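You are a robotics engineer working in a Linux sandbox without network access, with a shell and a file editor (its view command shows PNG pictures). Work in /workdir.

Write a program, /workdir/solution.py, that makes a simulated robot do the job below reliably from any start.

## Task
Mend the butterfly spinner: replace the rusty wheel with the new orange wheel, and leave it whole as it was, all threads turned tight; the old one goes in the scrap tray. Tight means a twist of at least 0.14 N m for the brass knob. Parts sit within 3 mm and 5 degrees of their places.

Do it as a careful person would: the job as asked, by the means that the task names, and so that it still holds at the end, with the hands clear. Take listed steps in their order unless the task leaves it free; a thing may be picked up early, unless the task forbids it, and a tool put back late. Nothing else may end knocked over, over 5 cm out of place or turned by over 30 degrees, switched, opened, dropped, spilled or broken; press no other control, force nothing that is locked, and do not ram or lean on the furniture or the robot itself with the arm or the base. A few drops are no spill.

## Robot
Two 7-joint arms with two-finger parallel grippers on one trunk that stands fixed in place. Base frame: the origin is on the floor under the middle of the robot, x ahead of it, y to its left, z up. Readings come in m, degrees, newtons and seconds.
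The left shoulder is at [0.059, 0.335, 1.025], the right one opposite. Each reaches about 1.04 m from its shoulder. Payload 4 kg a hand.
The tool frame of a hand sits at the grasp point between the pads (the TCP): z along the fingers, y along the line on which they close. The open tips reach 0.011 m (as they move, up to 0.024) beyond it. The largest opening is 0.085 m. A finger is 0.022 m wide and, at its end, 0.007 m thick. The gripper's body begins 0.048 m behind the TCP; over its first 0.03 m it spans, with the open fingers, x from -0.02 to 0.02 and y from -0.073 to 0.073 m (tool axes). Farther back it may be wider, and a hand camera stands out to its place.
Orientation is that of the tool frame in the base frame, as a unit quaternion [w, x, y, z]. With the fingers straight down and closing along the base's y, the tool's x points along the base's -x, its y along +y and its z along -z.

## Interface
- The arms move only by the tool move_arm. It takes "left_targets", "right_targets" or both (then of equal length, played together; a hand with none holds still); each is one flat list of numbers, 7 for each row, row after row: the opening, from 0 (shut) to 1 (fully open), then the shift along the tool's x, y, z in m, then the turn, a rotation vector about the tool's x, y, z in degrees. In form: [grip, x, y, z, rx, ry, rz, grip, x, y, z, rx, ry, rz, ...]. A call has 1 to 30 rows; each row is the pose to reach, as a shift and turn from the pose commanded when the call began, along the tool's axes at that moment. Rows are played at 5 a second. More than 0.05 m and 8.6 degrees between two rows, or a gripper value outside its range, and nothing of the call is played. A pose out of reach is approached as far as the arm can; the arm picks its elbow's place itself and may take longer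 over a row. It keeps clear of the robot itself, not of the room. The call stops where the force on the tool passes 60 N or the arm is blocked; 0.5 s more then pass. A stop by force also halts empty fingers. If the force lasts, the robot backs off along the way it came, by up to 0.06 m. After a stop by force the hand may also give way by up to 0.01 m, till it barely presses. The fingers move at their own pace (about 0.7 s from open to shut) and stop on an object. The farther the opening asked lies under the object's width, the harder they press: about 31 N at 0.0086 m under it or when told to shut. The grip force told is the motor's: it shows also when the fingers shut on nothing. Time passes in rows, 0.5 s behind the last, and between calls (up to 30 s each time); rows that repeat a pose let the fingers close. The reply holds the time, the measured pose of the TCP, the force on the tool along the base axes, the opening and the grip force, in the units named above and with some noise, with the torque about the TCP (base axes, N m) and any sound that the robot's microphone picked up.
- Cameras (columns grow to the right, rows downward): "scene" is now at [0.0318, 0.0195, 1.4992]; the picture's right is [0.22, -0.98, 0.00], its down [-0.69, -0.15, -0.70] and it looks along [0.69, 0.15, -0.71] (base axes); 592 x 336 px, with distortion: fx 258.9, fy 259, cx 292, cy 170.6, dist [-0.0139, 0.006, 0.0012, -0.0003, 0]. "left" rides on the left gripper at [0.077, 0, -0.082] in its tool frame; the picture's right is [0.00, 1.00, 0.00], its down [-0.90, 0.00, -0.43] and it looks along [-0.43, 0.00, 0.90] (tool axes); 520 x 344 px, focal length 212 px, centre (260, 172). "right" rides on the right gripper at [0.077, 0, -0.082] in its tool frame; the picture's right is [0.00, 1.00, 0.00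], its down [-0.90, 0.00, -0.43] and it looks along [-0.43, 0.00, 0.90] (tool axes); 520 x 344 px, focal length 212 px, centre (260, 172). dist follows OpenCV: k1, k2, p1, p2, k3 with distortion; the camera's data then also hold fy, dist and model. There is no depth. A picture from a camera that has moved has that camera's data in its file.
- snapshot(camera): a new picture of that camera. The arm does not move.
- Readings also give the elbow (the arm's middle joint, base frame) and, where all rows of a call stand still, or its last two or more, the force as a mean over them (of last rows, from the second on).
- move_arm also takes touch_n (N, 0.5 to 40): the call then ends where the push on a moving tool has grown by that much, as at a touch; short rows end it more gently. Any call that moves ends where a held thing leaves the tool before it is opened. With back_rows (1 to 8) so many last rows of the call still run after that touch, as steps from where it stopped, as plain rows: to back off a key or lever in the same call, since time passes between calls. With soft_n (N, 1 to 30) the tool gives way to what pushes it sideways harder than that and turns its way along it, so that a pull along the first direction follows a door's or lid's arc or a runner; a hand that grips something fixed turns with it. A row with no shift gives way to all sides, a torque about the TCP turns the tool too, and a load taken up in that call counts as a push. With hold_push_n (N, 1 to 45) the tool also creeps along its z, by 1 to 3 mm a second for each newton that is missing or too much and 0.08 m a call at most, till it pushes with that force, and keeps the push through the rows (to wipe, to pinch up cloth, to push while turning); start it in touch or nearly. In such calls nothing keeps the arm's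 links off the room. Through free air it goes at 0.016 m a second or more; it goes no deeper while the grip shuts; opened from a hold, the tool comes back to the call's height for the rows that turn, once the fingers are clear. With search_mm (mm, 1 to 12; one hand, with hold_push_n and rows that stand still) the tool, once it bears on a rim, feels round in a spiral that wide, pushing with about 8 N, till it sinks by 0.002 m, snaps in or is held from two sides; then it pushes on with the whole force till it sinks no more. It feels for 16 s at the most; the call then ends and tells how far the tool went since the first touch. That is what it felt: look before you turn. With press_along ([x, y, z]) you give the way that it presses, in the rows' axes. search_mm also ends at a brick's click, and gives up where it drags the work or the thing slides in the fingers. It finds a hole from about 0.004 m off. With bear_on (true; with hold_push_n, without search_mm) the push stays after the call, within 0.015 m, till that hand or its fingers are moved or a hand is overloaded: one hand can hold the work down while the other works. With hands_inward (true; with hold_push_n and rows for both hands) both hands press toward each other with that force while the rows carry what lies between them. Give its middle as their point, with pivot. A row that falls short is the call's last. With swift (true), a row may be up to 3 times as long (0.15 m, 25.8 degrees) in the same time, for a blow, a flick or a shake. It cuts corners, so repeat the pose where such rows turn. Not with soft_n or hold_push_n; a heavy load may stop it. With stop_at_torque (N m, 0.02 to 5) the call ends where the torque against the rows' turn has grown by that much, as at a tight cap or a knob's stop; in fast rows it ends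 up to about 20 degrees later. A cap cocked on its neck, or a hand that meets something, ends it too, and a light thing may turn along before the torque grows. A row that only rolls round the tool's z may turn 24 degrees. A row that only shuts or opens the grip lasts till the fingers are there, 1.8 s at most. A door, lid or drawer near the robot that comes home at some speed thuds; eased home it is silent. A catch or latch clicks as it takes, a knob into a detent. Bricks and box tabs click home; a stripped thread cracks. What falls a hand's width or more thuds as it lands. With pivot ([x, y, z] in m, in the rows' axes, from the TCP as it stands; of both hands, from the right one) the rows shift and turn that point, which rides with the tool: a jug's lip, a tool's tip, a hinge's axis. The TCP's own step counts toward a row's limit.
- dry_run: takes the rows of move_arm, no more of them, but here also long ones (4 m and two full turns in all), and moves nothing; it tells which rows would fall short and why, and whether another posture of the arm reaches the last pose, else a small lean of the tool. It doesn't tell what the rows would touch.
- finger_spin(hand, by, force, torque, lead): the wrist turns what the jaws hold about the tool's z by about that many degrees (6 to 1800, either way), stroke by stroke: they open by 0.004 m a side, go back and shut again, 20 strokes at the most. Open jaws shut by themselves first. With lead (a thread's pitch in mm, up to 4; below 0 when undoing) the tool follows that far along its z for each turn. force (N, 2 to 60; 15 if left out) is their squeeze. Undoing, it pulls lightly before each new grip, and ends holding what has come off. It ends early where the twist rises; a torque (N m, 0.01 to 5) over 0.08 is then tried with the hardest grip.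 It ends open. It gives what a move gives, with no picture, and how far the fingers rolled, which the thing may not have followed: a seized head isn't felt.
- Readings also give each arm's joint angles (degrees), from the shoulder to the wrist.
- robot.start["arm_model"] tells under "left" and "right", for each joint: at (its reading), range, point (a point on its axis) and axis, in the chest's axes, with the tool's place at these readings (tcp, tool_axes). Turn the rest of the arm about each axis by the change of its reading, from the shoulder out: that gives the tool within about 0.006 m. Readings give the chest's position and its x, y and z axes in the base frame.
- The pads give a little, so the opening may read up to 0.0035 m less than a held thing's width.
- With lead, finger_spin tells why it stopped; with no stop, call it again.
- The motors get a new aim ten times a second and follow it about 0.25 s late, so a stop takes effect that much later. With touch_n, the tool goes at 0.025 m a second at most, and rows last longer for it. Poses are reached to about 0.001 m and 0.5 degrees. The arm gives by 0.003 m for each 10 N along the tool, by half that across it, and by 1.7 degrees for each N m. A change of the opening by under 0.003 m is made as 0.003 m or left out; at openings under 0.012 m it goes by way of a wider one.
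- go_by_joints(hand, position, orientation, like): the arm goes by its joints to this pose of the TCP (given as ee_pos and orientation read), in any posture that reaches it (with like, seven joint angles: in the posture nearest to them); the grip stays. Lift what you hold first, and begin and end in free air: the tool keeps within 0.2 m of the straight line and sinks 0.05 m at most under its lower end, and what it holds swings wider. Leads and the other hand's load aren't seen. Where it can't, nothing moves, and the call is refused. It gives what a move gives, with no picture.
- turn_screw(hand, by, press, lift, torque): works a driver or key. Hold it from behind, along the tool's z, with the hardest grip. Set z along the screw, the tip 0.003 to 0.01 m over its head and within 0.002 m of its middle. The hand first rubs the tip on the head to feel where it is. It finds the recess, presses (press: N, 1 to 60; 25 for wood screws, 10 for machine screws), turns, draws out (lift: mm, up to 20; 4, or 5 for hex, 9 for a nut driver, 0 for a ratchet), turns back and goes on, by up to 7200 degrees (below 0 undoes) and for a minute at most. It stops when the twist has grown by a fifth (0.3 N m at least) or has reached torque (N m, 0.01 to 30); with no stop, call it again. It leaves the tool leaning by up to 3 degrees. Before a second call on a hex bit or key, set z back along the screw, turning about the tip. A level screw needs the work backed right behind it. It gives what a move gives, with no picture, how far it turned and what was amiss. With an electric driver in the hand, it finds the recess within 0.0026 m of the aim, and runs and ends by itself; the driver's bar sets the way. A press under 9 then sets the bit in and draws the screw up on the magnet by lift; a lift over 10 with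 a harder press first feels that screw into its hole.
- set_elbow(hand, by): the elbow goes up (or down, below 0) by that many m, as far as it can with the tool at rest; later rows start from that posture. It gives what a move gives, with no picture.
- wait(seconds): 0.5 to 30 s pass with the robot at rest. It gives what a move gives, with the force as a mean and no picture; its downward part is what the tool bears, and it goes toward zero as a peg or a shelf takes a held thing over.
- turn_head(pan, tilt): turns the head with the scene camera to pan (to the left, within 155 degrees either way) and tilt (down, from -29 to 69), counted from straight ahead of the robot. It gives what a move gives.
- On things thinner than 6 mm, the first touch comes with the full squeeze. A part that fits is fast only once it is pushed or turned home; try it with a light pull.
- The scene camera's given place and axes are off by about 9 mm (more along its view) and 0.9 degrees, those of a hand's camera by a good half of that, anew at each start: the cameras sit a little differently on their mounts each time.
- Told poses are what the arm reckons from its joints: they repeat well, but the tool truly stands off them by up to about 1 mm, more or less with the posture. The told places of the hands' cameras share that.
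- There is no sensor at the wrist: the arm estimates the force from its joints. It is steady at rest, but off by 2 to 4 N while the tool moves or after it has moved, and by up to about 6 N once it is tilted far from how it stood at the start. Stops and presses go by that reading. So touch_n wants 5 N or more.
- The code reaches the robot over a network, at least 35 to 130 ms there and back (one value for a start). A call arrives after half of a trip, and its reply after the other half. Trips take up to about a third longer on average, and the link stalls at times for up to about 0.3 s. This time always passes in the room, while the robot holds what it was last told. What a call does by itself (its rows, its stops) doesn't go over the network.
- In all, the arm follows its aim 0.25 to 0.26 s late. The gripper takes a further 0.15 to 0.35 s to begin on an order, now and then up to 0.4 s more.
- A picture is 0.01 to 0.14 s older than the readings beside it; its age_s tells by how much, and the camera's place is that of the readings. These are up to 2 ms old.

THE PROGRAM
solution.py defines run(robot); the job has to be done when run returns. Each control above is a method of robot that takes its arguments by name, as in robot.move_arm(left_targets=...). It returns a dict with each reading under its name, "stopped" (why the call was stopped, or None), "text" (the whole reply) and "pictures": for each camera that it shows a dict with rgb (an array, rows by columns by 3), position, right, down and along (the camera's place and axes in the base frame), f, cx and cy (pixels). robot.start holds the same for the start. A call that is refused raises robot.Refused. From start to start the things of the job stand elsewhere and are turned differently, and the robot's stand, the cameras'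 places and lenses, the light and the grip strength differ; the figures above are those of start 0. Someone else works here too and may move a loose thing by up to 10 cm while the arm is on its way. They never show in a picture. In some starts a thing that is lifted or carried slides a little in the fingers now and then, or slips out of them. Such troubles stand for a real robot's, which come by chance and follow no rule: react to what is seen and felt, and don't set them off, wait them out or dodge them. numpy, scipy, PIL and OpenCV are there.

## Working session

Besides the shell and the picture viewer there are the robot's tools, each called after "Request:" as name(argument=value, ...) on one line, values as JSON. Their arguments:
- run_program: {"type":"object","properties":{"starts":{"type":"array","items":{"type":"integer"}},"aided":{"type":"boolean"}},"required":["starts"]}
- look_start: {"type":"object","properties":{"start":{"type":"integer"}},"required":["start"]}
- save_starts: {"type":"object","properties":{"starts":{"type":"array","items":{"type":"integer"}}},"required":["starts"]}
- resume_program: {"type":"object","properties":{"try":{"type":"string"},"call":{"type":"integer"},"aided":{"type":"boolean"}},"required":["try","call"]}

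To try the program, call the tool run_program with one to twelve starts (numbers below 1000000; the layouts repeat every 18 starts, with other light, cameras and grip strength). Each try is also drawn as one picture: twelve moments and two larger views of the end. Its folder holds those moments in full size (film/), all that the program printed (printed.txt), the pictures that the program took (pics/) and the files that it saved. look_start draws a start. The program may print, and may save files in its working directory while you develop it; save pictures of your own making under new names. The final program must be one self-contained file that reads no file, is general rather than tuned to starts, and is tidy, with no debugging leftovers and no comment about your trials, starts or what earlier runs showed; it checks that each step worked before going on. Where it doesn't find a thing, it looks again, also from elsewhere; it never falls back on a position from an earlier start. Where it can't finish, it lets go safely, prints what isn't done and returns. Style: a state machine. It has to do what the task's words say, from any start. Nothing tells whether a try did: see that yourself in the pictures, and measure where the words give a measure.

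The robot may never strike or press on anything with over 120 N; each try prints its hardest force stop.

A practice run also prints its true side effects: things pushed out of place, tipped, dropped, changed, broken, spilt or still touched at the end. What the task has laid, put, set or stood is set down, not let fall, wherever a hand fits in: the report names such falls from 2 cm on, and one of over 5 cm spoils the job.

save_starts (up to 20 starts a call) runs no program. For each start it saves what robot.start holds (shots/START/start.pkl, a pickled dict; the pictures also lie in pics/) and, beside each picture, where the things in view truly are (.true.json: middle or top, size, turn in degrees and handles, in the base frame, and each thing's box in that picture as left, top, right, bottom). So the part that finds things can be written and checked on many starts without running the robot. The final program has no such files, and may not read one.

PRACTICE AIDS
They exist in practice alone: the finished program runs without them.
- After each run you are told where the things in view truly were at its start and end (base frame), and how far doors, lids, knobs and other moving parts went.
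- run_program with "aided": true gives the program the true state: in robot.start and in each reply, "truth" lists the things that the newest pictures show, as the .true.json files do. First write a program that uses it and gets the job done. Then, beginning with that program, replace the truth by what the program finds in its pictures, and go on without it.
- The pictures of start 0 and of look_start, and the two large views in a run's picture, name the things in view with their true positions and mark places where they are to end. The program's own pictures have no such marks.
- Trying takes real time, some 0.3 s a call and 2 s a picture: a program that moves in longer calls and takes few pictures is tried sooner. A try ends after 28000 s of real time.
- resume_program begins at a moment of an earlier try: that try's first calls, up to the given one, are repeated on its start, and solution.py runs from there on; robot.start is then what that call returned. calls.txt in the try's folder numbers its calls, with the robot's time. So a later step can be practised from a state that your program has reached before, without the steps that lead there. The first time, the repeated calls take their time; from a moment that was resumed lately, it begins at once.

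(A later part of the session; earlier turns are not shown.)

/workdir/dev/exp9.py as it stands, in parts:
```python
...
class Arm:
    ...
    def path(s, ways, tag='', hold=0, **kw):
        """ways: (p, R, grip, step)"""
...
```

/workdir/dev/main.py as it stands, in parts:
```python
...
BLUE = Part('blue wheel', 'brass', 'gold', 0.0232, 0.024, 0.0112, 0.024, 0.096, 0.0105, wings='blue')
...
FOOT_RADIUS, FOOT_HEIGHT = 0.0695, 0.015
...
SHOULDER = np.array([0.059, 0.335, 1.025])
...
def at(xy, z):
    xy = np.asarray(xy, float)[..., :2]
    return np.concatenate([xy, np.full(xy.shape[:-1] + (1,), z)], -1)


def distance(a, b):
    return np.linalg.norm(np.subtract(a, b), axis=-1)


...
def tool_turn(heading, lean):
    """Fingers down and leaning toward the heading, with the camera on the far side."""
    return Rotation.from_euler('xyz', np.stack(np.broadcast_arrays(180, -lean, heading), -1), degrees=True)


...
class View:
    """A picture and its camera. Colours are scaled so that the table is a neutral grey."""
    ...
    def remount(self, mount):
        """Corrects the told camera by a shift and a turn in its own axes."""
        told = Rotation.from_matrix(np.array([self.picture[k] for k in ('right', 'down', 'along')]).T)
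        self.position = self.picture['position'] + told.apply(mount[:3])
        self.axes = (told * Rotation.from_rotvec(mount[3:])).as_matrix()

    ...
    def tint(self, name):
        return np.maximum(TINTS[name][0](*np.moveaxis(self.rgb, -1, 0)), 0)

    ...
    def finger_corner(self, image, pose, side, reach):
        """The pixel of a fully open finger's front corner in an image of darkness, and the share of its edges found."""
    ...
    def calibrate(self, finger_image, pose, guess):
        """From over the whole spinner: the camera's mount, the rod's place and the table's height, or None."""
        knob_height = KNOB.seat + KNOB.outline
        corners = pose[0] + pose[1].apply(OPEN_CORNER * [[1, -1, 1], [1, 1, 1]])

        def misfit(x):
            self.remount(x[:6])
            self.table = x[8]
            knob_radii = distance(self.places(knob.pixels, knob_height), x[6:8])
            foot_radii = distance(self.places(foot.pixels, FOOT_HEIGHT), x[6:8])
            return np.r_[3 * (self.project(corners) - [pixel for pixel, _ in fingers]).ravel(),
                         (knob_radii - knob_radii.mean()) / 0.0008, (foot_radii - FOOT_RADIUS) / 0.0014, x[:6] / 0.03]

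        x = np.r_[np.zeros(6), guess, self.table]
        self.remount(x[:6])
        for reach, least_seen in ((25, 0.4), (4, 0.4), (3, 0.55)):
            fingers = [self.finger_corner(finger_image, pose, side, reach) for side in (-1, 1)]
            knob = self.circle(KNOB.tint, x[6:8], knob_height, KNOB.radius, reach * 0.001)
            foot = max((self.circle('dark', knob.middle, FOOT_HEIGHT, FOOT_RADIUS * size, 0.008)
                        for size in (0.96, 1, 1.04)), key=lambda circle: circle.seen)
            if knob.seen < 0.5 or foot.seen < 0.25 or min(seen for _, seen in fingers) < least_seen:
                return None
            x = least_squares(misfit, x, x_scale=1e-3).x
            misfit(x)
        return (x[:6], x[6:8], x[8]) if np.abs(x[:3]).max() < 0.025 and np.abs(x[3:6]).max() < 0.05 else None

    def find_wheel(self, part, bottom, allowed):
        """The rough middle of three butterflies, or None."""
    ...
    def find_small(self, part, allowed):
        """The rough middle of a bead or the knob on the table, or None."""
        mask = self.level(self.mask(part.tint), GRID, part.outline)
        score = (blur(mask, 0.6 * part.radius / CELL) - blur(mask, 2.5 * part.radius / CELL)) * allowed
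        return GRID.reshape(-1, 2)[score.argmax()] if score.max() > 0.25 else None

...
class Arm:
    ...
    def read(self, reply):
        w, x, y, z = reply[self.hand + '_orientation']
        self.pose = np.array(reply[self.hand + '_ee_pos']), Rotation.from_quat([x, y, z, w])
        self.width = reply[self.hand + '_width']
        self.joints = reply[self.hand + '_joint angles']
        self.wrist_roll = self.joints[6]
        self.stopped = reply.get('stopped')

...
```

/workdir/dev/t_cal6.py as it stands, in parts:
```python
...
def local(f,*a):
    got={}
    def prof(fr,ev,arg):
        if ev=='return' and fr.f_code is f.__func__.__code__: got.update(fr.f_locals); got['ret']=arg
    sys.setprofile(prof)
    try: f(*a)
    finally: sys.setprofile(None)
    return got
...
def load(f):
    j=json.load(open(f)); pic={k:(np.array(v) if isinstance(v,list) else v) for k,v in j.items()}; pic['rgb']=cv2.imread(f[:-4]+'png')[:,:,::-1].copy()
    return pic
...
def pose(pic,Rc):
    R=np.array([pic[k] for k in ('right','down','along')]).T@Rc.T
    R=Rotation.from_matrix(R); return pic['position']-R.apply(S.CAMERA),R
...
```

View /workdir/tmp/cal7.png

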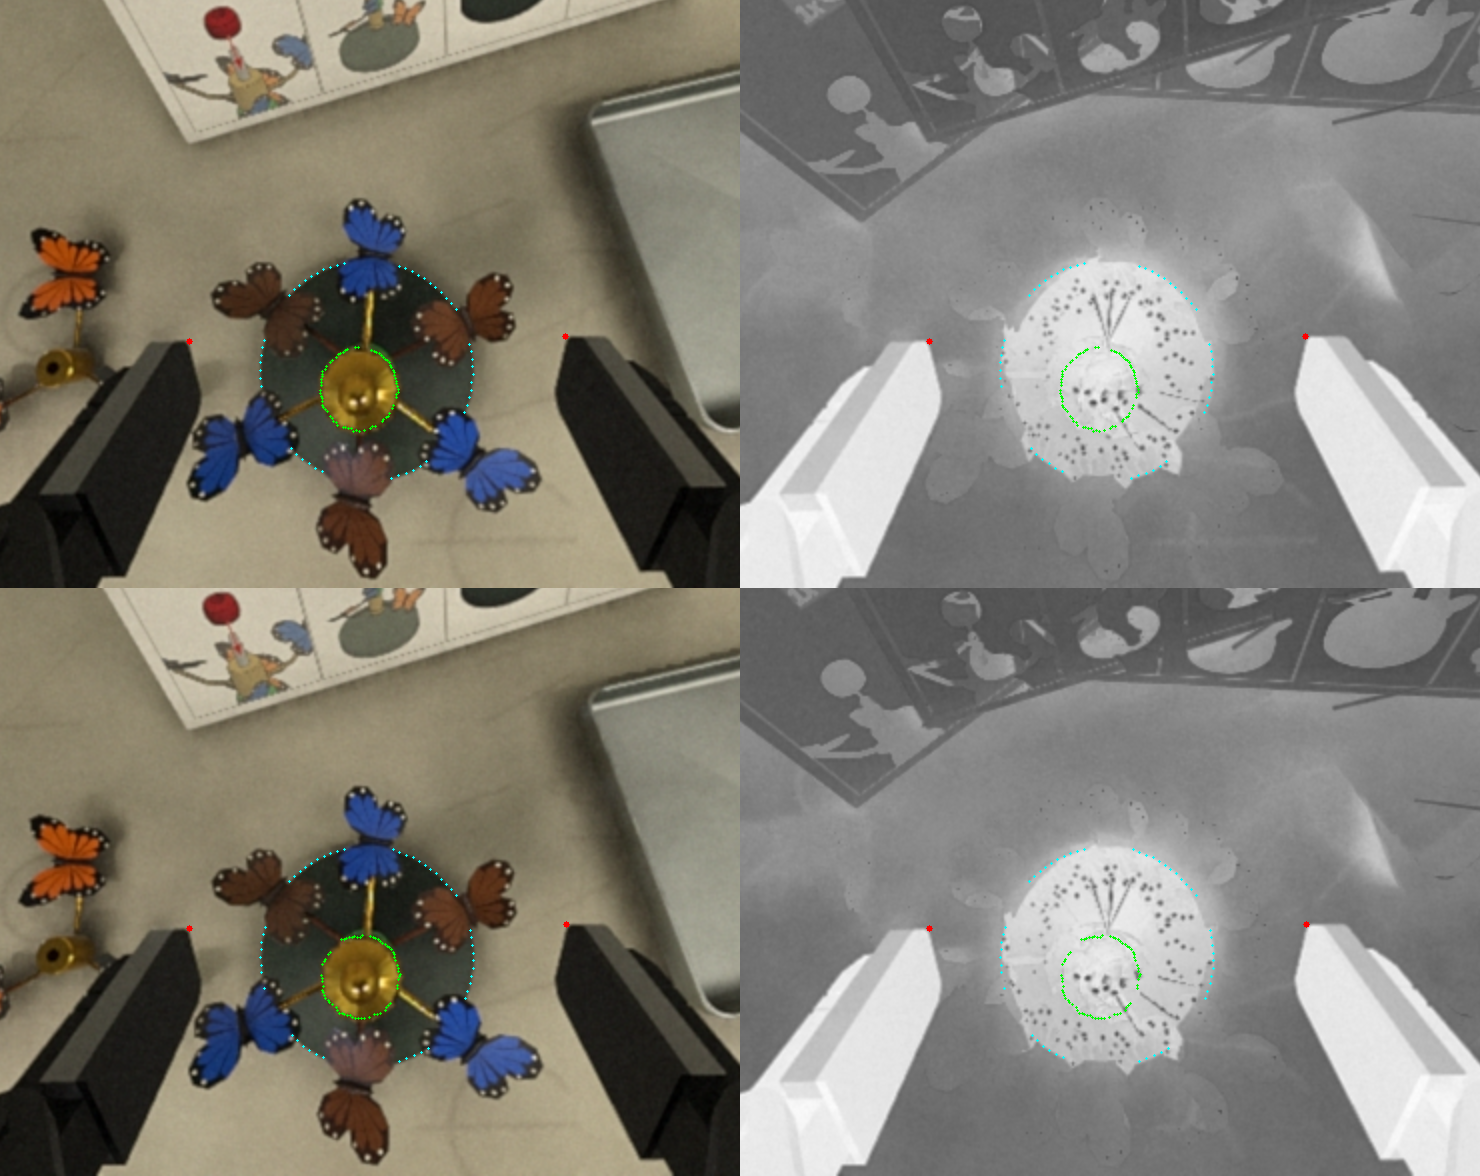

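```bash
cd /workdir && cp dev/main.py dev/main_v8.py && python3 - <<'EOF'
p='/workdir/dev/main_v8.py'; s=open(p).read()
old="""                         (knob_radii - knob_radii.mean()) / 0.0008, (foot_radii - FOOT_RADIUS) / 0.0014, x[:6] / 0.03]"""
new="""                         (knob_radii / knob_radii.mean() - 1) / 0.06, (foot_radii - FOOT_RADIUS) / 0.0014, x[:6] / 0.03]"""
assert old in s
open(p,'w').write(s.replace(old,new))
EOF
cat > dev/t_cal8.py <<'EOF'
import sys; sys.path.insert(0,'/workdir/dev')
from t_cal6 import *
import importlib, multiprocessing as mp
mods=[importlib.import_module(m) for m in sys.argv[1].split(',')]
def work(run):
    cv2.setNumThreads(1)
    fs=sorted(glob.glob(f'{run}/pics/*_left.json'))
    p0=load(fs[0]); Rc=S.tool_turn(180,0).as_matrix().T@np.array([p0[k] for k in ('right','down','along')]).T
    ang=np.arctan2(-Rc[0,2],Rc[2,2]); Rc=np.array([[0,1,0],[-np.cos(ang),0,-np.sin(ang)],[-np.sin(ang),0,np.cos(ang)]]).T
    white=None; dark=[]; rod=None; near=S.distance(S.GRID,S.SHOULDER[:2])<0.95
    for f in fs[1:8]:
        pic=load(f); V=S.View(pic,np.zeros(6),0.74,white); white=V.white
        if pic['position'][2]>1.12:
            if rod is None: rod=V.find_wheel(S.BLUE,S.BLUE.seat,near)
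            continue
        dark.append(V.tint('dark'))
        if len(dark)==3: break
    D=np.min(dark,0); ps=pose(pic,Rc)
    refs=[m.View(pic,np.zeros(6),0.74,white).calibrate(D,ps,rod) for m in mods]; ref=refs[-1]
    if ref is None: return run,None,refs
    V.remount(ref[0]); P,A=V.position,Rotation.from_matrix(V.axes)
    rng=np.random.default_rng(int(run[-4:].lstrip('abcdefghijklmnopqrstuvwxyz_') or 0)); res=[]
    for along in (-24,-20,-16,-10,0,10,16,20,24):
        m=np.r_[rng.normal(0,0.004,2),along*1e-3,rng.normal(0,np.radians(0.45),3)]
        told=A*Rotation.from_rotvec(m[3:]).inv(); M=told.as_matrix()
        q=dict(pic,position=P-told.apply(m[:3]),right=M[:,0],down=M[:,1],along=M[:,2])
        row=[]
        for mod in mods:
            r=mod.View(q,np.zeros(6),0.74,white).calibrate(D,ps,rod+rng.normal(0,0.002,2))
            row.append(np.nan if r is None else 1e3*np.linalg.norm(np.r_[r[1]-ref[1],r[2]-ref[2]]))
        res.append(row)
    return run,np.array(res),refs
if __name__=='__main__':
    runs=sorted(sum((glob.glob('runs/'+p) for p in sys.argv[2:]),[])); allr=[]
    with mp.Pool() as pool:
        for run,res,refs in pool.imap(work,runs):
            d='-' if any(r is None for r in refs) else np.round(1e3*np.r_[refs[0][1]-refs[-1][1],refs[0][2]-refs[-1][2]],2)
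            print(run[5:],d,None if res is None else ' | '.join(' '.join('  X ' if np.isnan(v) else '%4.1f'%v for v in c) for c in res.T),flush=True)
            if res is not None: allr.append(res)
    print(np.isnan(allr).sum(0).T,len(allr),np.nanmax(allr,0).T.round(1))
EOF
nproc; OMP_NUM_THREADS=1 timeout 560 python3 dev/t_cal8.py main_v7,main_v8 '026_*' '025_*' '020_*' '019_*'
```

```text
2
019_start396 [ 0.02 -0.02  0.03]   X    X   0.0   X   0.1  0.1   X    X    X  |   X    X   0.0   X   0.1  0.1   X    X    X 
019_start397 [ 0.04 -0.03  0.11]   X   0.1  0.1  0.0  0.1  0.1  0.1  0.1  0.1 |   X   0.1   X   0.1  0.1   X    X    X    X 
019_start398 [0.01 0.   0.04]   X   0.0  0.0  0.0  0.0  0.0  0.0  0.1  0.1 |   X   0.0  0.0  0.0  0.1  0.0  0.1  0.0  0.1
019_start399 [0.02 0.01 0.03]   X   0.0  0.0  0.0  0.0  0.0  0.0   X    X  |   X   0.0   X   0.0  0.0  0.0  0.0   X    X 
019_start400 [ 0.01 -0.    0.01]   X   0.0   X   0.0  0.0  0.1  0.1  0.0   X  |   X   0.0   X   0.0  0.0   X    X    X    X 
019_start401 [0.02 0.01 0.03]   X   0.0  0.0  0.0  0.0  0.0  0.0   X   0.0 |   X    X   0.0  0.0  0.0  0.0  0.0   X   0.0
019_start402 [ 0.   -0.    0.04]  0.0  0.0  0.0  0.1  0.1  0.1  0.0  0.0  0.1 |  0.0  0.0  0.0   X   0.0  0.0  0.0  0.0  0.0
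019_start403 [ 0.01 -0.01  0.04]  0.0   X   0.0  0.0  0.1  0.1  0.1  0.0  0.1 |   X    X   0.0  0.0  0.0  0.0  0.0  0.0  0.0
019_start404 [-0.01 -0.03  0.03]   X    X   0.0  0.0  0.0  0.0  0.0  0.0  0.0 |   X    X    X   0.0  0.0  0.0  0.0  0.0  0.0
019_start405 [-0.    0.    0.03]   X   0.0   X   0.0  0.0  0.0  0.0  0.0  0.0 |   X    X    X   0.0   X   0.0  0.0  0.0  0.0
019_start406 [-0.   -0.    0.03]   X   0.0  0.1  0.0  0.0  0.1  0.1  0.1  0.1 |   X    X   0.0  0.0  0.0  0.0  0.1  0.0  0.0
019_start407 [-0.   -0.    0.04]  0.0  0.0  0.1  0.0  0.0  0.0  0.0  0.0  0.1 |  0.0  0.0  0.1  0.0  0.0  0.0  0.0  0.0  0.1
020_start408 - None
020_start409 [ 0.   -0.03  0.02]  0.0   X   0.0  0.0  0.0  0.0  0.0  0.0  0.0 |  0.0   X   0.0  0.0  0.0  0.0  0.0  0.1  0.0
020_start410 [ 0.01 -0.    0.06]   X   0.1  0.1  0.1  0.1  0.0  0.0  0.1  0.1 |   X   0.0   X    X   0.0  0.0  0.0   X    X 
020_start411 [0.   0.01 0.04]  0.1  0.0   X   0.0  0.0  0.0  0.0  0.0  0.0 |  0.0  0.0   X   0.0   X   0.0  0.0  0.0   X 
020_start412 [-0.   -0.    0.03]   X    X    X    X   0.1  0.1  0.0  0.0  0.0 |   X    X    X    X   0.1   X    X   0.0   X 
020_start413 [-0.   -0.    0.03]   X   0.0  0.0  0.0  0.0  0.0  0.0  0.0  0.0 |   X   0.0  0.0  0.0  0.0  0.0  0.0  0.0  0.0
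020_start7002 [-0.   -0.    0.03]   X    X   0.0  0.0  0.0  0.0  0.1  0.1  0.0 |   X    X   0.0  0.0  0.0  0.0  0.0   X   0.0
020_start7021 [-0.   -0.02  0.03]   X   0.0  0.0  0.0  0.0  0.0  0.0  0.0   X  |   X    X    X   0.0  0.0   X   0.0  0.0   X 
020_start7040 [ 0.03 -0.02  0.03]   X    X   0.1  0.1  0.1  0.1  0.1  0.0   X  |   X    X   0.1  0.1  0.1  0.1  0.1  0.0   X 
020_start7059 [ 0.   -0.01  0.03]   X   0.0  0.0  0.0  0.0   X   0.0  0.0  0.0 |   X   0.0  0.0   X   0.0   X   0.0  0.0  0.0
020_start7078 [ 0.   -0.    0.03]   X    X   0.0  0.0  0.0  0.0  0.0  0.0  0.0 |   X    X   0.0  0.0  0.0  0.0  0.0   X   0.0
020_start7097 [ 0.01 -0.01  0.03]   X   0.1  0.0  0.0  0.0  0.0  0.1  0.0  0.0 |   X    X   0.0  0.0  0.0  0.0  0.0   X   0.1
025_start20004 [-0.    0.    0.03]   X   0.0  0.0   X   0.0  0.1  0.0  0.0  0.1 |   X    X    X    X   0.0  0.0  0.0  0.0   X 
025_start20023 [0.   0.01 0.03]  0.0  0.0  0.0  0.1  0.0  0.0  0.1  0.0  0.0 |  0.0  0.0  0.0   X   0.0   X   0.0  0.0  0.0
025_start20042 [ 0.01 -0.02  0.05]   X   0.1  0.1  0.0  0.1  0.0  0.0  0.1  0.0 |   X   0.0  0.0  0.0  0.0  0.0  0.0  0.0  0.0
025_start20061 [0.   0.01 0.03]   X    X   0.0   X   0.0  0.0  0.0  0.0  0.0 |   X    X   0.0   X   0.0  0.0  0.0  0.0   X 
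025_start20080 [-0.    0.    0.02]   X   0.0  0.0  0.0  0.0  0.0  0.0  0.0  0.0 |   X   0.0  0.0  0.0  0.0  0.0  0.0  0.0  0.0
025_start20099 [-0.    0.    0.04]  0.0  0.0  0.0  0.1  0.1  0.1  0.0  0.1  0.1 |  0.0  0.0  0.0  0.0   X   0.0  0.0   X   0.0
025_start20118 - None
025_start20137 [-0.    0.    0.02]   X    X    X   0.0  0.0  0.0  0.0  0.0  0.0 |   X    X    X   0.0  0.0  0.0  0.0  0.0  0.0
025_start20156 [-0.01  0.01  0.02]   X    X   0.1  0.0  0.0  0.1  0.0  0.0  0.0 |   X    X   0.1  0.0   X   0.1  0.0  0.0  0.0
025_start20175 [-0.01 -0.02  0.03]   X    X    X   0.0  0.0  0.1  0.0  0.1  0.1 |   X    X    X   0.0  0.0   X   0.0  0.1   X 
025_start20194 [-0.02 -0.02  0.03]   X   0.0   X   0.0  0.0  0.0  0.0  0.1  0.0 |   X   0.0   X   0.0  0.0  0.0  0.0  0.0  0.0
025_start20213 [-0.02  0.01  0.04]   X   0.0  0.0  0.0  0.0  0.0  0.0  0.1  0.1 |   X   0.0  0.1  0.0  0.0  0.1  0.1  0.0  0.0
026_start30006 [-0.    0.02  0.02]   X   0.0  0.0  0.0  0.1  0.1  0.0  0.1  0.0 |   X   0.0   X   0.0  0.1  0.1  0.0  0.1  0.0
026_start30007 [ 0.   -0.    0.03]   X   0.0   X   0.0  0.0  0.0  0.0  0.0   X  |   X   0.0   X   0.0  0.0   X   0.0   X    X 
026_start30008 [-0.   -0.    0.04]   X    X   0.0  0.0  0.0  0.0   X   0.0  0.1 |   X    X   0.0  0.0  0.0  0.0   X   0.0   X 
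026_start30009 [ 0.   -0.    0.04]   X    X   0.0  0.0  0.0  0.1  0.0  0.0  0.1 |   X    X   0.0  0.0  0.0  0.0  0.0  0.0   X 
026_start30010 [ 0.01 -0.    0.03]   X   0.0  0.0  0.0  0.0  0.1   X   0.1  0.1 |   X   0.0  0.0  0.0   X    X    X    X   0.1
026_start30011 - None
026_start30012 [-0.01 -0.   -0.04]   X   0.0  0.1  0.1  0.1  0.1  0.0  0.0   X  |   X   0.1  0.1  0.0  0.1  0.1  0.1   X    X 
026_start30013 [-0.01 -0.01  0.04]   X   0.0   X   0.0  0.0  0.0  0.0  0.1  0.0 |   X   0.0   X   0.0  0.0  0.0  0.0  0.0  0.0
026_start30014 [ 0.   -0.    0.04]   X    X    X   0.0  0.1  0.1  0.0  0.1  0.0 |  0.0   X    X    X   0.0  0.0  0.0  0.0  0.0
026_start30015 [0.   0.01 0.04]   X    X   0.1  0.1  0.1  0.0  0.0  0.0  0.1 |   X    X   0.0  0.0  0.0  0.0  0.0   X   0.0
026_start30016 [-0.   -0.    0.02]   X   0.0   X   0.0  0.0  0.0  0.0  0.0  0.0 |   X   0.0   X    X   0.0   X   0.0   X   0.0
026_start30017 [-0.01  0.    0.03]   X   0.0  0.0  0.0  0.0  0.0  0.0  0.0  0.0 |   X    X   0.0  0.0  0.0  0.0  0.0  0.0  0.0
[[38 16 11  4  0  1  3  3  7]
 [38 23 18 10  5 10  6 15 16]] 45 [[0.1 0.1 0.1 0.1 0.1 0.1 0.1 0.1 0.1]
 [0.  0.1 0.1 0.1 0.1 0.1 0.1 0.1 0.1]]
```

```bash
cd /workdir && cp dev/main.py dev/main_v8.py && python3 - <<'EOF'
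p='/workdir/dev/main_v8.py'; s=open(p).read()
old="""            x = least_squares(misfit, x, x_scale=1e-3).x
"""
new="""            x = x + least_squares(lambda step: misfit(x + step), np.zeros(9), x_scale=1e-3).x
"""
assert old in s
open(p,'w').write(s.replace(old,new))
p='/workdir/dev/t_cal8.py'; s=open(p).read()
s=s.replace("""            r=mod.View(q,np.zeros(6),0.74,white).calibrate(D,ps,rod+rng.normal(0,0.002,2))
""","""            g=local(mod.View(q,np.zeros(6),0.74,white).calibrate,D,ps,guess); r=g['ret']; x=g['x']
            if r is None and mod is mods[-1]: print('   fail',run[5:],along,'reach',g['reach'],'fing',[round(float(s),2) for _,s in g['fingers']],'knob %.2f %.1f foot %.2f'%(g['knob'].seen,g['knob'].radius*1e3,g['foot'].seen),np.round(x[:3]*1e3,1),np.round(np.degrees(x[3:6]),1),'true',np.round(m[:3]*1e3,1),np.round(np.degrees(m[3:6]),1))
""").replace("        row=[]\n","        row=[]; guess=rod+rng.normal(0,0.002,2)\n")
open(p,'w').write(s)
EOF
OMP_NUM_THREADS=1 timeout 560 python3 dev/t_cal8.py main_v7,main_v8 '026_*' '025_*' '020_*' '019_*' > tmp/cal8.txt; tail -4 tmp/cal8.txt; grep -v " -24 " tmp/cal8.txt | grep "fail\|None" | cut -c1-200
```

```text
   fail 026_start30016 -24 reach 4 fing [0.33, 0.9] knob 0.88 12.2 foot 0.52 [ -1.   -0.8 -17.2] [-0.8  1.6  4.1] true [ -2.4   2.5 -24. ] [0.5 0.5 0.8]
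[[40 23  8  3  1  0  1  3  6]
 [40 23  8  2  0  0  0  2  5]] 48 [[0.  0.1 0.1 0.1 0.1 0.1 0.1 0.1 0.1]
 [0.  0.1 0.1 0.1 0.1 0.1 0.1 0.1 0.1]]
   fail 019_start401 -20 reach 3 fing [0.7, 0.47] knob 0.88 13.3 foot 0.58 [  1.2   1.7 -11.5] [-0.   0.1 -2.8] true [  4.7   2.  -20. ] [-0.   0.7  0.1]
   fail 020_start409 20 reach 3 fing [1.0, 0.47] knob 0.93 13.3 foot 0.51 [-7.6 -0.1 13. ] [-0.2 -0.7  0.1] true [-10.5   1.1  20. ] [-0.2 -0.7  0.2]
   fail 020_start411 -20 reach 3 fing [0.5, 0.9] knob 0.90 13.3 foot 0.52 [ -5.1   3.7 -11.3] [-0.5  0.4  2.8] true [ -8.6   4.8 -20. ] [-0.5 -0.3 -0.1]
   fail 020_start7021 -20 reach 25 fing [0.33, 0.63] knob 0.89 11.8 foot 0.49 [0. 0. 0.] [0. 0. 0.] true [ -5.5   0.7 -20. ] [-0.2 -0.4 -0.3]
   fail 020_start7059 -20 reach 3 fing [0.37, 0.83] knob 0.91 13.2 foot 0.51 [ -0.3   1.  -12. ] [-0.1  0.6  3.3] true [ -4.    1.2 -20. ] [-0.1 -0.1  0.4]
   fail 020_start7097 -20 reach 3 fing [0.83, 0.43] knob 0.84 13.2 foot 0.52 [  1.9  -3.4 -11.6] [ 0.4 -0.5 -3.6] true [  5.6  -2.9 -20. ] [ 0.4  0.1 -0.7]
   fail 025_start20061 -20 reach 4 fing [0.33, 0.9] knob 0.89 13.3 foot 0.50 [ -2.   -3.5 -14.2] [1.2 0.3 2.9] true [ -3.8  -2.3 -20. ] [ 1.3 -0.5 -0.2]
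   fail 025_start20061 -16 reach 3 fing [0.87, 0.43] knob 0.91 13.3 foot 0.54 [ 3.   2.7 -8. ] [-0.2 -0.6 -3.1] true [  6.4   3.3 -16. ] [-0.2  0.1 -0.2]
   fail 025_start20175 -16 reach 25 fing [0.4, 0.37] knob 0.79 12.2 foot 0.53 [0. 0. 0.] [0. 0. 0.] true [ -3.8  11.3 -16. ] [ 1.1 -0.   0.6]
   fail 025_start20213 -20 reach 4 fing [0.87, 0.37] knob 0.83 13.2 foot 0.54 [  5.4  -0.3 -13.9] [-0.4 -1.2 -3.7] true [  7.1   0.6 -20. ] [-0.4 -0.5 -0.5]
   fail 025_start20213 20 reach 3 fing [0.9, 0.5] knob 0.81 13.3 foot 0.53 [-7.5 -5.8 18.5] [ 0.  -1.3 -3.3] true [-8.2 -2.5 20. ] [ 0.  -0.4  0.5]
   fail 026_start30007 -20 reach 25 fing [0.6, 0.27] knob 0.87 11.7 foot 0.51 [0. 0. 0.] [0. 0. 0.] true [  5.4  -2.  -20. ] [-0.3  0.2  0.2]
   fail 026_start30007 24 reach 3 fing [0.87, 0.8] knob 0.87 15.4 foot 0.39 [-0.4 -6.2 26.6] [-4.4 -0.3  0. ] true [-0.3  2.7 24. ] [ 0.6 -0.3  0.1]
   fail 026_start30011 -20 reach 4 fing [0.83, 0.33] knob 0.77 13.6 foot 0.57 [ -2.2   1.9 -14.3] [-0.9 -0.  -3.2] true [ -0.2   3.  -20. ] [-0.8  0.7 -0. ]
   fail 026_start30011 -10 reach 4 fing [0.37, 0.9] knob 0.81 13.6 foot 0.56 [-3.3  0.5 -3.9] [-0.3 -0.2  2.8] true [ -6.1   1.6 -10. ] [-0.3 -0.9 -0.4]
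   fail 026_start30011 24 reach 3 fing [0.73, 0.7] knob 0.53 16.2 foot 0.34 [-3.4 -6.1 28. ] [-6.4  2.9 -0.8] true [ 2.5  2.4 24. ] [-0.8  0.2 -0.1]
   fail 026_start30015 -20 reach 3 fing [0.9, 0.43] knob 0.87 13.4 foot 0.56 [  0.6  -2.9 -11.7] [ 0.9 -0.3 -3. ] true [  4.1  -2.4 -20. ] [ 0.9  0.3 -0.2]
   fail 026_start30017 -20 reach 4 fing [0.37, 0.9] knob 0.81 13.3 foot 0.54 [ -2.   -2.3 -13.8] [-0.  -0.3  3.6] true [ -3.5  -0.9 -20. ] [-0.  -1.   0.4]
   fail 019_start397 -20 reach 4 fing [0.8, 0.37] knob 0.86 13.4 foot 0.51 [  1.6  -1.4 -14.1] [-0.4 -0.9 -3.4] true [  3.3  -0.4 -20. ] [-0.3 -0.2 -0.1]
   fail 019_start400 -20 reach 25 fing [0.2, 0.63] knob 0.83 11.7 foot 0.50 [0. 0. 0.] [0. 0. 0.] true [ -6.2  -5.5 -20. ] [ 0.2 -0.3  0.5]
   fail 019_start402 24 reach 3 fing [0.5, 1.0] knob 0.79 13.3 foot 0.54 [ 5.9 -4.8 17. ] [-0.2  1.2 -0.4] true [ 8.6 -3.5 24. ] [-0.2  1.2 -0.5]
   fail 019_start404 -20 reach 4 fing [0.87, 0.3] knob 0.80 13.3 foot 0.54 [  3.7  -6.8 -14.3] [ 0.8 -1.  -3.3] true [  5.5  -5.8 -20. ] [ 0.7 -0.2 -0.1]
   fail 019_start406 -16 reach 3 fing [0.63, 0.43] knob 0.69 13.4 foot 0.52 [ 3.3  5.7 -7.8] [-0.  -0.4 -2.6] true [  6.7   6.2 -16. ] [-0.   0.3  0.4]
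   fail 020_start408 -20 reach 25 fing [0.63, 0.37] knob 0.70 11.9 foot 0.52 [0. 0. 0.] [0. 0. 0.] true [  1.3  -5.  -20. ] [ 0.3  0.6 -0.3]
   fail 020_start408 -16 reach 3 fing [0.83, 0.37] knob 0.74 13.5 foot 0.52 [ 1.4  3.3 -8.2] [ 0.3  0.2 -2. ] true [  4.9   3.7 -16. ] [0.3 0.9 0.8]
   fail 020_start410 -20 reach 4 fing [0.37, 0.9] knob 0.80 13.0 foot 0.56 [ -2.8  -2.8 -13.6] [0.1 0.3 3.7] true [ -4.1  -1.8 -20. ] [ 0.1 -0.4  0.4]
   fail 020_start410 -16 reach 4 fing [0.37, 0.93] knob 0.82 13.0 foot 0.54 [ -6.3  -5.5 -10. ] [-0.   1.   3.1] true [ -8.   -4.6 -16. ] [0.  0.3 0. ]
   fail 020_start412 -10 reach 3 fing [0.47, 0.9] knob 0.78 13.3 foot 0.54 [-7.7 -0.1 -1.5] [-0.4  0.7  3. ] true [-11.7   0.5 -10. ] [-0.4  0.   0.1]
   fail 020_start7002 -20 reach 3 fing [0.57, 0.3] knob 0.87 13.3 foot 0.51 [ 0.3 -0.6 -0.1] [  0.6  -3.2 -12.2] true [  8.8   5.5 -20. ] [ 0.5 -0.5  0. ]
   fail 020_start7002 24 reach 3 fing [0.97, 0.97] knob 0.89 15.9 foot 0.27 [-1.9  9.2 23.2] [ 2.7  4.2 -0.5] true [ 9.   2.6 24. ] [-0.7 -0.5  0.1]
   fail 020_start7040 -20 reach 4 fing [0.9, 0.37] knob 0.88 13.3 foot 0.51 [  1.5   1.1 -13.9] [ 0.8 -0.1 -3.5] true [  3.5   2.3 -20. ] [ 0.9  0.6 -0.4]
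   fail 020_start7040 -16 reach 25 fing [0.57, 0.37] knob 0.89 12.2 foot 0.51 [0. 0. 0.] [0. 0. 0.] true [  8.6  -0.5 -16. ] [-0.1 -0.1 -0.3]
   fail 025_start20004 -16 reach 25 fing [0.43, 0.33] knob 0.92 12.3 foot 0.52 [0. 0. 0.] [0. 0. 0.] true [ -6.   9. -16.] [-0.9  0.5 -0.1]
   fail 025_start20156 -20 reach 25 fing [0.33, 0.37] knob 0.68 11.8 foot 0.53 [0. 0. 0.] [0. 0. 0.] true [  6.6   6.2 -20. ] [-0.5 -0.6  0.3]
   fail 025_start20194 -20 reach 3 fing [0.83, 0.47] knob 0.78 13.3 foot 0.50 [ -2.    4.3 -11.8] [-0.4 -0.2 -2.5] true [  1.6   4.7 -20. ] [-0.4  0.5  0.3]
   fail 026_start30006 -20 reach 4 fing [0.87, 0.37] knob 0.83 13.3 foot 0.51 [  4.    0.1 -13.8] [ 0.2 -0.7 -3.8] true [  6.    1.2 -20. ] [ 0.2  0.1 -0.5]
   fail 026_start30010 -20 reach 25 fing [0.6, 0.37] knob 0.86 11.8 foot 0.49 [0. 0. 0.] [0. 0. 0.] true [  3.4   1.9 -20. ] [-0.2 -0.3 -0.4]
   fail 026_start30010 -16 reach 4 fing [0.37, 0.9] knob 0.83 13.3 foot 0.49 [ -1.8  -6.2 -10.3] [ 0.1 -0.1  3. ] true [ -3.9  -4.5 -16. ] [ 0.1 -0.8 -0.1]
   fail 026_start30012 -20 reach 25 fing [0.37, 0.63] knob 0.91 11.8 foot 0.50 [0. 0. 0.] [0. 0. 0.] true [ -5.3  -0.4 -20. ] [ 0.4 -0.   0.2]
   fail 026_start30012 24 reach 4 fing [0.23, 0.8] knob 0.92 15.3 foot 0.50 [11.2 -3.4 24.4] [-3.2 -1.9  2.9] true [ 4.3  4.7 24. ] [0.5 1.  0.1]
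```

```bash
cd /workdir && python3 - <<'EOF'
p='/workdir/dev/main_v8.py'; s=open(p).read()
old="""        x = np.r_[np.zeros(6), guess, self.table]
        self.remount(x[:6])
"""
new="""        def fingers_seen(mount):
            self.remount(mount)
            return sum(self.finger_corner(finger_image, pose, side, 25)[1] for side in (-1, 1))

        mounts = [np.r_[0, 0, depth, 0, 0, 0] for depth in (0, -0.007, 0.007, -0.014, 0.014, -0.021, 0.021)]
        x = np.r_[max(mounts, key=fingers_seen), guess, self.table]
        self.remount(x[:6])
"""
assert old in s
s=s.replace(old,new)
old="np.abs(x[:3]).max() < 0.025 and"
assert old in s
s=s.replace(old,"np.abs(x[:3]).max() < 0.03 and")
open(p,'w').write(s)
EOF
OMP_NUM_THREADS=1 timeout 570 python3 dev/t_cal8.py main_v7,main_v8 '026_*' '025_*' '020_*' '019_*' > tmp/cal8.txt; tail -4 tmp/cal8.txt; grep "fail\|None" tmp/cal8.txt | cut -c1-200
```

```text
   fail 020_start412 -10 reach 3 fing [0.93, 0.5] knob 0.81 13.3 foot 0.53 [-11.3  -2.6 -11.6] [-0.4 -0.9 -3.6] true [-11.7   0.5 -10. ] [-0.4  0.   0.1]
[[40 23  8  3  1  0  1  3  6]
 [ 0  0  0  1  0  0  0  1  0]] 48 [[22.9  0.1  0.1  0.1  0.1  0.1  0.1  0.1  0.1]
 [ 0.1  0.1  0.1  0.1  0.1  0.1  0.1  0.1  0.1]]
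   fail 020_start409 20 reach 3 fing [0.9, 0.43] knob 0.91 13.3 foot 0.53 [-9.8 -3.1 18.8] [-0.3 -1.7 -4.3] true [-10.5   1.1  20. ] [-0.2 -0.7  0.2]
   fail 020_start412 -10 reach 3 fing [0.93, 0.5] knob 0.81 13.3 foot 0.53 [-11.3  -2.6 -11.6] [-0.4 -0.9 -3.6] true [-11.7   0.5 -10. ] [-0.4  0.   0.1]
```

```bash
cd /workdir && python3 - <<'EOF'
import glob,json,cv2,numpy as np
run='runs/026_start30011'
fs=sorted(glob.glob(run+'/pics/*_left.json'))
print([(f[-13:-10],np.round(json.load(open(f))['position'],2).tolist()) for f in fs if int(f[-13:-10])>100])
EOF
awk '{print $1,$2,$4}' runs/026_start30011/calls.txt | sed -n '88,365p' | grep -v move_arm | tr '\n' ';'
```

```text
[('106', [0.67, 0.08, 1.06]), ('108', [0.55, 0.2, 1.19]), ('110', [0.55, 0.5, 1.19]), ('113', [0.55, -0.05, 1.19]), ('115', [0.64, 0.28, 1.06]), ('124', [0.68, 0.08, 1.06]), ('126', [0.55, 0.2, 1.19]), ('129', [0.55, 0.5, 1.19]), ('131', [0.55, -0.05, 1.19]), ('133', [0.64, 0.28, 1.06]), ('142', [0.68, 0.08, 1.06]), ('144', [0.55, 0.2, 1.19]), ('147', [0.55, 0.5, 1.19]), ('149', [0.55, -0.05, 1.19]), ('151', [0.63, 0.28, 1.06]), ('165', [0.54, 0.34, 1.06]), ('167', [0.68, 0.08, 1.06]), ('169', [0.55, 0.2, 1.19]), ('171', [0.55, 0.5, 1.19]), ('174', [0.55, -0.05, 1.19]), ('176', [0.55, 0.33, 1.06]), ('188', [0.63, 0.41, 1.06]), ('190', [0.67, 0.08, 1.06]), ('202', [0.53, 0.22, 1.06]), ('205', [0.68, 0.08, 1.06]), ('217', [0.82, 0.41, 1.06]), ('219', [0.67, 0.08, 1.06]), ('231', [0.54, 0.34, 1.06]), ('233', [0.68, 0.08, 1.06]), ('240', [0.68, -0.21, 1.04]), ('247', [0.66, -0.21, 1.06]), ('249', [0.67, 0.08, 1.06]), ('251', [0.68, 0.27, 1.06]), ('253', [0.74, 0.26, 0.92]), ('258', [0.68, 0.08, 1.04]), ('265', [0.68, 0.08, 1.06]), ('267', [0.54, 0.34, 1.06]), ('269', [0.59, 0.35, 0.91]), ('274', [0.68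, 0.08, 1.04]), ('281', [0.67, 0.08, 1.06]), ('283', [0.82, 0.41, 1.06]), ('285', [0.87, 0.42, 0.91]), ('290', [0.68, 0.08, 1.04]), ('298', [0.68, 0.08, 1.06]), ('300', [0.53, 0.22, 1.06]), ('302', [0.58, 0.22, 0.92]), ('307', [0.68, 0.08, 1.04]), ('313', [0.67, 0.08, 1.06]), ('315', [0.63, 0.4, 1.06]), ('318', [0.67, 0.42, 0.92]), ('323', [0.67, 0.08, 1.06]), ('325', [0.55, 0.2, 1.19]), ('327', [0.55, 0.5, 1.19]), ('329', [0.55, -0.05, 1.19]), ('331', [0.63, 0.4, 1.06]), ('343', [0.59, 0.29, 1.06]), ('345', [0.67, 0.08, 1.06]), ('347', [0.6, 0.28, 1.06]), ('349', [0.64, 0.29, 0.92]), ('355', [0.68, 0.08, 1.06]), ('357', [0.55, 0.2, 1.19]), ('359', [0.55, 0.5, 1.19]), ('361', [0.55, -0.05, 1.19]), ('363', [0.6, 0.28, 1.06]), ('375', [0.63, 0.37, 1.06]), ('377', [0.68, 0.08, 1.06]), ('379', [0.55, 0.2, 1.19]), ('381', [0.55, 0.5, 1.19]), ('383', [0.55, -0.05, 1.19]), ('385', [0.64, 0.36, 1.06]), ('397', [0.59, 0.29, 1.06]), ('399', [0.68, 0.08, 1.06]), ('401', [0.59, 0.29, 1.06]), ('403', [0.64, 0.3, 0.92]), ('409', [0.75, 0.05, 1.0]), ('436', [0.67, 0.08, 1.06])]
89 186.2 snapshot;91 189.3 snapshot;97 200.9 go_by_joints;99 202.7 snapshot;101 204.5 snapshot;103 207.7 snapshot;105 212.0 snapshot;107 215.2 snapshot;113 228.1 go_by_joints;115 229.9 snapshot;117 231.5 snapshot;119 234.8 snapshot;121 239.0 snapshot;123 242.4 snapshot;135 262.8 snapshot;137 264.8 snapshot;139 266.6 snapshot;141 269.8 snapshot;143 274.1 snapshot;145 277.4 snapshot;156 298.7 snapshot;158 301.5 snapshot;169 318.5 snapshot;171 320.2 snapshot;182 337.2 snapshot;184 339.6 snapshot;195 355.8 snapshot;197 358.5 snapshot;204 369.4 snapshot;210 378.4 snapshot;212 381.2 snapshot;214 383.6 snapshot;216 385.3 snapshot;221 393.2 snapshot;227 403.8 snapshot;229 405.6 snapshot;231 407.1 snapshot;236 414.6 snapshot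;242 423.9 snapshot;244 426.2 snapshot;246 428.2 snapshot;251 435.9 snapshot;258 445.3 snapshot;260 447.1 snapshot;262 448.7 snapshot;267 456.6 snapshot;273 463.3 snapshot;275 466.2 snapshot;277 468.4 snapshot;280 475.3 go_by_joints;282 476.9 snapshot;284 478.6 snapshot;286 481.8 snapshot;288 485.3 snapshot;290 488.3 snapshot;301 508.8 snapshot;303 511.3 snapshot;305 513.7 snapshot;307 516.0 snapshot;310 520.7 go_by_joints;312 522.3 snapshot;314 524.0 snapshot;316 526.6 snapshot;318 530.1 snapshot;320 533.3 snapshot;331 556.3 snapshot;333 559.2 snapshot;335 561.7 snapshot;337 564.1 snapshot;339 568.3 snapshot;341 571.9 snapshot;352 595.7 snapshot;354 597.4 snapshot;356 599.8 snapshot;358 602.1 snapshot;363 611.2 snapshot;
```

```bash
cd /workdir && python3 - <<'EOF'
import cv2,numpy as np
run='runs/026_start30011'
ims=[]
for n in (106,115,133,151,165,176,188,315,318,331,343,349,363,375,385,397,403,436):
    im=cv2.imread(f'{run}/pics/{n:03d}_left.png')
    im=cv2.resize(im[30:230,150:370],None,fx=1.25,fy=1.25,interpolation=cv2.INTER_CUBIC)
    cv2.putText(im,str(n),(5,20),0,0.7,(255,255,255),2); ims.append(im)
cv2.imwrite('tmp/k30011.png',np.vstack([np.hstack(ims[i:i+6]) for i in range(0,18,6)]))
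EOF
```

```text
(no output)
```

View /workdir/tmp/k30011.png

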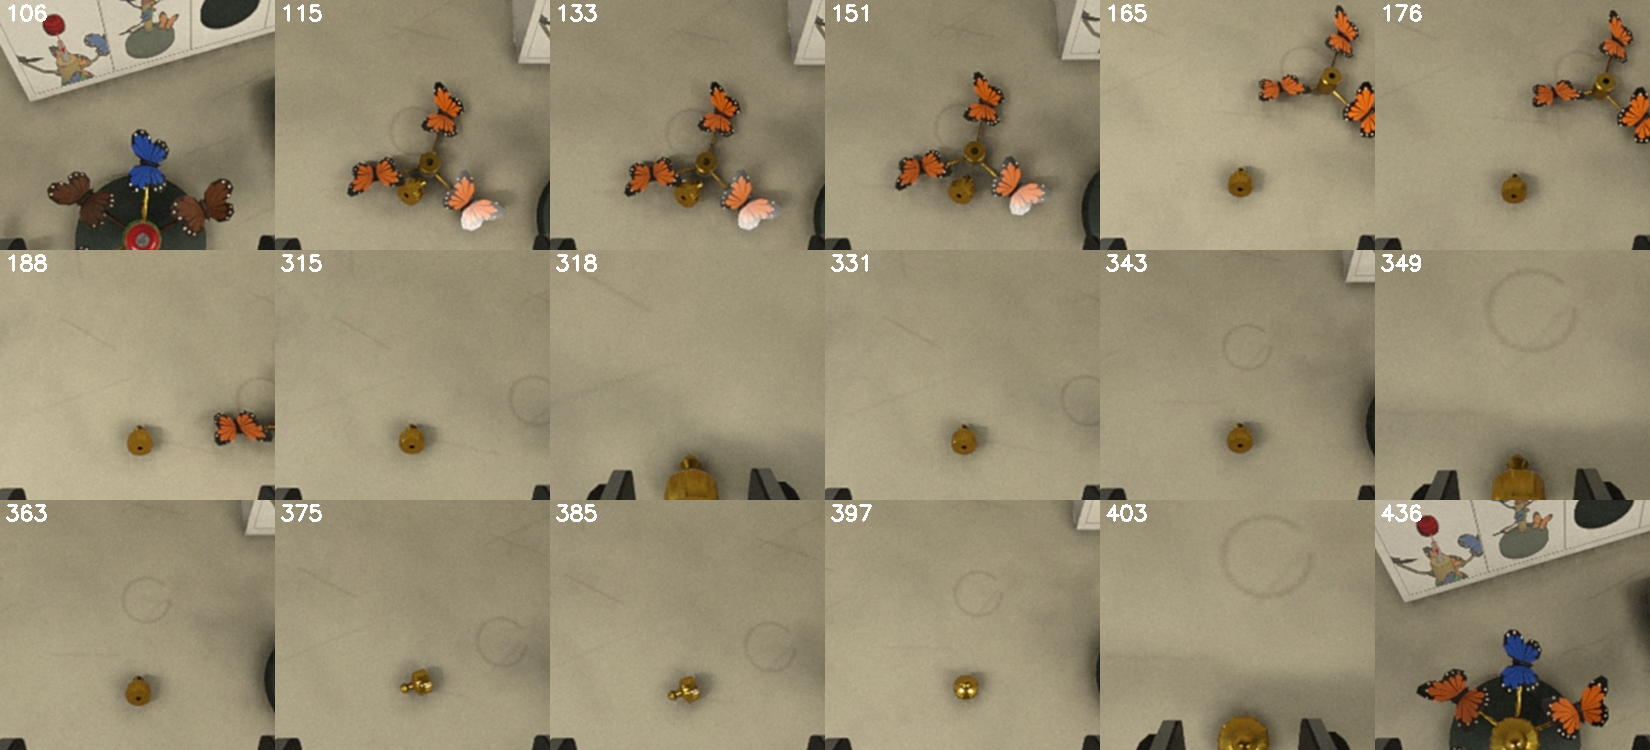

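```bash
cd /workdir && cat > dev/t_lie5.py <<'EOF'
import sys; sys.path.insert(0,'/workdir/dev')
from t_cal6 import *
run='runs/026_start30011'
mount=np.r_[-1.1e-3,-0.4e-3,17.6e-3,np.radians([-0.4,-0.17,0.72])]
white=S.View(load(f'{run}/pics/005_left.json'),np.zeros(6),0.74).white
for n in (165,176,188,315,318,331,343,349,363,375,385,397,401,403):
    V=S.View(load(f'{run}/pics/{n:03d}_left.json'),mount,0.74,white)
    c=V.find_small(S.KNOB,S.distance(S.GRID,V.position[:2])<0.08)
    g=local(V.lie,S.KNOB,S.at(c,0.74+0.013))
    print(n,np.round(c,3),'cam off',np.round(V.position[:2]-c,3),round(V.position[2]-0.74,3),'direction %.3f'%g['direction'],np.round(g['ret'][1],2),'best az',g['azimuths'][np.argmax(np.max(g['scores'],1))])
EOF
python3 dev/t_lie5.py; cat dev/t_lie4.py; cat dev/drops.py | head -40
```

```text
165 [0.6   0.346] cam off [-0.057 -0.009] 0.304 direction 0.138 [0. 0. 1.] best az 12
176 [0.6   0.346] cam off [-0.049 -0.009] 0.304 direction 0.135 [0. 0. 1.] best az 6
188 [0.675 0.418] cam off [-0.046 -0.011] 0.304 direction 0.150 [ 0.77  0.34 -0.54] best az 24
315 [0.675 0.418] cam off [-0.046 -0.015] 0.303 direction 0.136 [0. 0. 1.] best az 12
318 [0.675 0.418] cam off [0.003 0.003] 0.158 direction 0.242 [ 0.8   0.26 -0.54] best az 18
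331 [0.675 0.418] cam off [-0.045 -0.013] 0.303 direction 0.145 [0. 0. 1.] best az 12
343 [0.645 0.292] cam off [-0.048 -0.004] 0.303 direction 0.152 [ 0.83  0.09 -0.54] best az 6
349 [0.645 0.292] cam off [0.004 0.003] 0.158 direction 0.257 [ 0.83  0.09 -0.54] best az 6
363 [0.645 0.292] cam off [-0.045 -0.006] 0.304 direction 0.162 [ 0.83  0.09 -0.54] best az 6
375 [0.69  0.376] cam off [-0.056 -0.005] 0.303 direction 0.414 [-0.5   0.87  0.  ] best az 120
385 [0.69  0.379] cam off [-0.046 -0.016] 0.303 direction 0.421 [-0.59  0.81  0.  ] best az 126
397 [0.642 0.298] cam off [-0.052 -0.005] 0.303 direction 0.028 [0. 0. 1.] best az 132
401 [0.642 0.298] cam off [-0.044 -0.006] 0.303 direction 0.039 [0. 0. 1.] best az 12
403 [0.642 0.298] cam off [0.005 0.002] 0.158 direction 0.022 [0. 0. 1.] best az 78
import sys; sys.path.insert(0,'/workdir/dev')
from drops import *
res={}
offsets = np.moveaxis(np.mgrid[-35:36, -35:36], 0, -1) * 0.001
near=distance(offsets,0)<0.012
def score(mask,part):
    sc=[]
    for azimuth in range(0, 360, 6):
        along, across = offsets @ unit(azimuth), np.abs(offsets @ unit(azimuth + 90))
        neck = (along > 0) & (along < (KNOB_HEIGHT - KNOB.length / 2)) & (across < KNOB_NECK) & (part is KNOB)
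        shape=neck | ((2*along / part.length) ** 4 + (across / part.radius) ** 4 < 1)
        sc.append(cv2.filter2D(mask,-1,shape/shape.sum())[near].max())
    return np.max(sc),np.ptp(sc)
for r in sorted(glob.glob('runs/01[2456]_*')):
    if r.endswith('012_start75') or r.endswith('016_start112'): continue
    for d in pickle.load(open(f'{r}/views.pkl','rb')):
        if d['held'] or d['white'] is None: continue
        V=view(d)
        for part in (KNOB,RED,GREEN):
            t=d['truth'].get(part.name)
            if not t and '015' in r and d['state'] in('FETCH','PARK'):
                c=V.find_small(part,(distance(GRID,V.position[:2])<0.07)&(distance(GRID,d['rod'])>0.1))
                if c is None or (part is KNOB and V.body(part,c,0,0.01) is None): continue
                t=dict(centre=[*c,0.75],tilt=0)
            if not t or not 0.74<t['centre'][2]<0.765 or distance(V.position[:2],t['centre'][:2])>0.1 or V.position[2]>1.1: continue
            c=np.array(t['centre']); c[2]=0.74+part.outline
            mask = 2 * V.level(V.mask(part.tint), c[:2] + offsets, c[2] - V.table) - 1
            a=score(mask,part); k=int(round(t['tilt']/30)*30)%180
            res.setdefault((part.name,k,V.position[2]<0.95),[]).append(a)
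            if k==0 and a[1]>0.11: print(r[-12:],d['tag'],d['state'],part.name,np.round(a,2),np.round(V.position-c,2),np.round(V.project(c)))
for k in sorted(res):
    a=np.array(res[k]); print(k,len(a),*[np.percentile(a[:,i],[0,10,50,90,100]).round(2) for i in range(2)])
import sys; sys.path.insert(0,'/workdir/dev')
import pickle,numpy as np,glob,re
from main import *
P={p.name:p for p in AS_FOUND+(ORANGE,)}
def drops(pat='014_*'):
    out=[]
    for r in sorted(glob.glob('/workdir/runs/'+pat)):
        vs={d['tag']:d for d in pickle.load(open(f'{r}/views.pkl','rb'))}; L=open(f'{r}/log.txt').read().split('\n'); T={}
        for i,l in enumerate(L):
            if not l.startswith('DROP'): continue
            part=P[' '.join(l.split()[1:3])]; tags=[L[i-1].split()[0]]
            for m in L[i+1:]:
                if m.startswith('##'): break
                if ' pic' in m: tags.append(m.split()[0])
            name={'orange wheel':'new orange wheel'}.get(part.name,part.name)
            t=[vs[k]['truth'][name] for k in tags if name in vs[k]['truth']]
            out.append(dict(run=r[-3:],part=part,views=[vs[k] for k in tags],truth=t[-1] if t else None))
    return out
def view(d): return View(d['pic'],d['mount'],d['table'],d['white'])
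if __name__=='__main__':
    ims=[]
    for x in drops():
        t=x['truth']
        if not t or len(x['views'])<4 or (t['tilt'] in (0,180) and not (x['part'].wings and t['tilt'])): continue
        d=x['views'][-1]; V=view(d); c=V.project(np.array(t['centre'])).astype(int); h=60 if x['part'].wings else 30
        im=cv2.resize(cv2.getRectSubPix(d['pic']['rgb'][:,:,::-1].copy(),(2*h,2*h),(float(c[0]),float(c[1]))),(256,256),interpolation=cv2.INTER_CUBIC)
        cv2.putText(im,f"{x['run']} {d['tag']} t{t['tilt']} z{t['centre'][2]-.74:.3f}",(3,15),0,0.5,(0,0,255),1); ims.append(im)
    while len(ims)%5: ims.append(ims[0]*0)
    cv2.imwrite('/workdir/tmp/a.png',np.vstack([np.hstack(ims[k:k+5]) for k in range(0,len(ims),5)]))
    print(drops()[0]['truth'])
```

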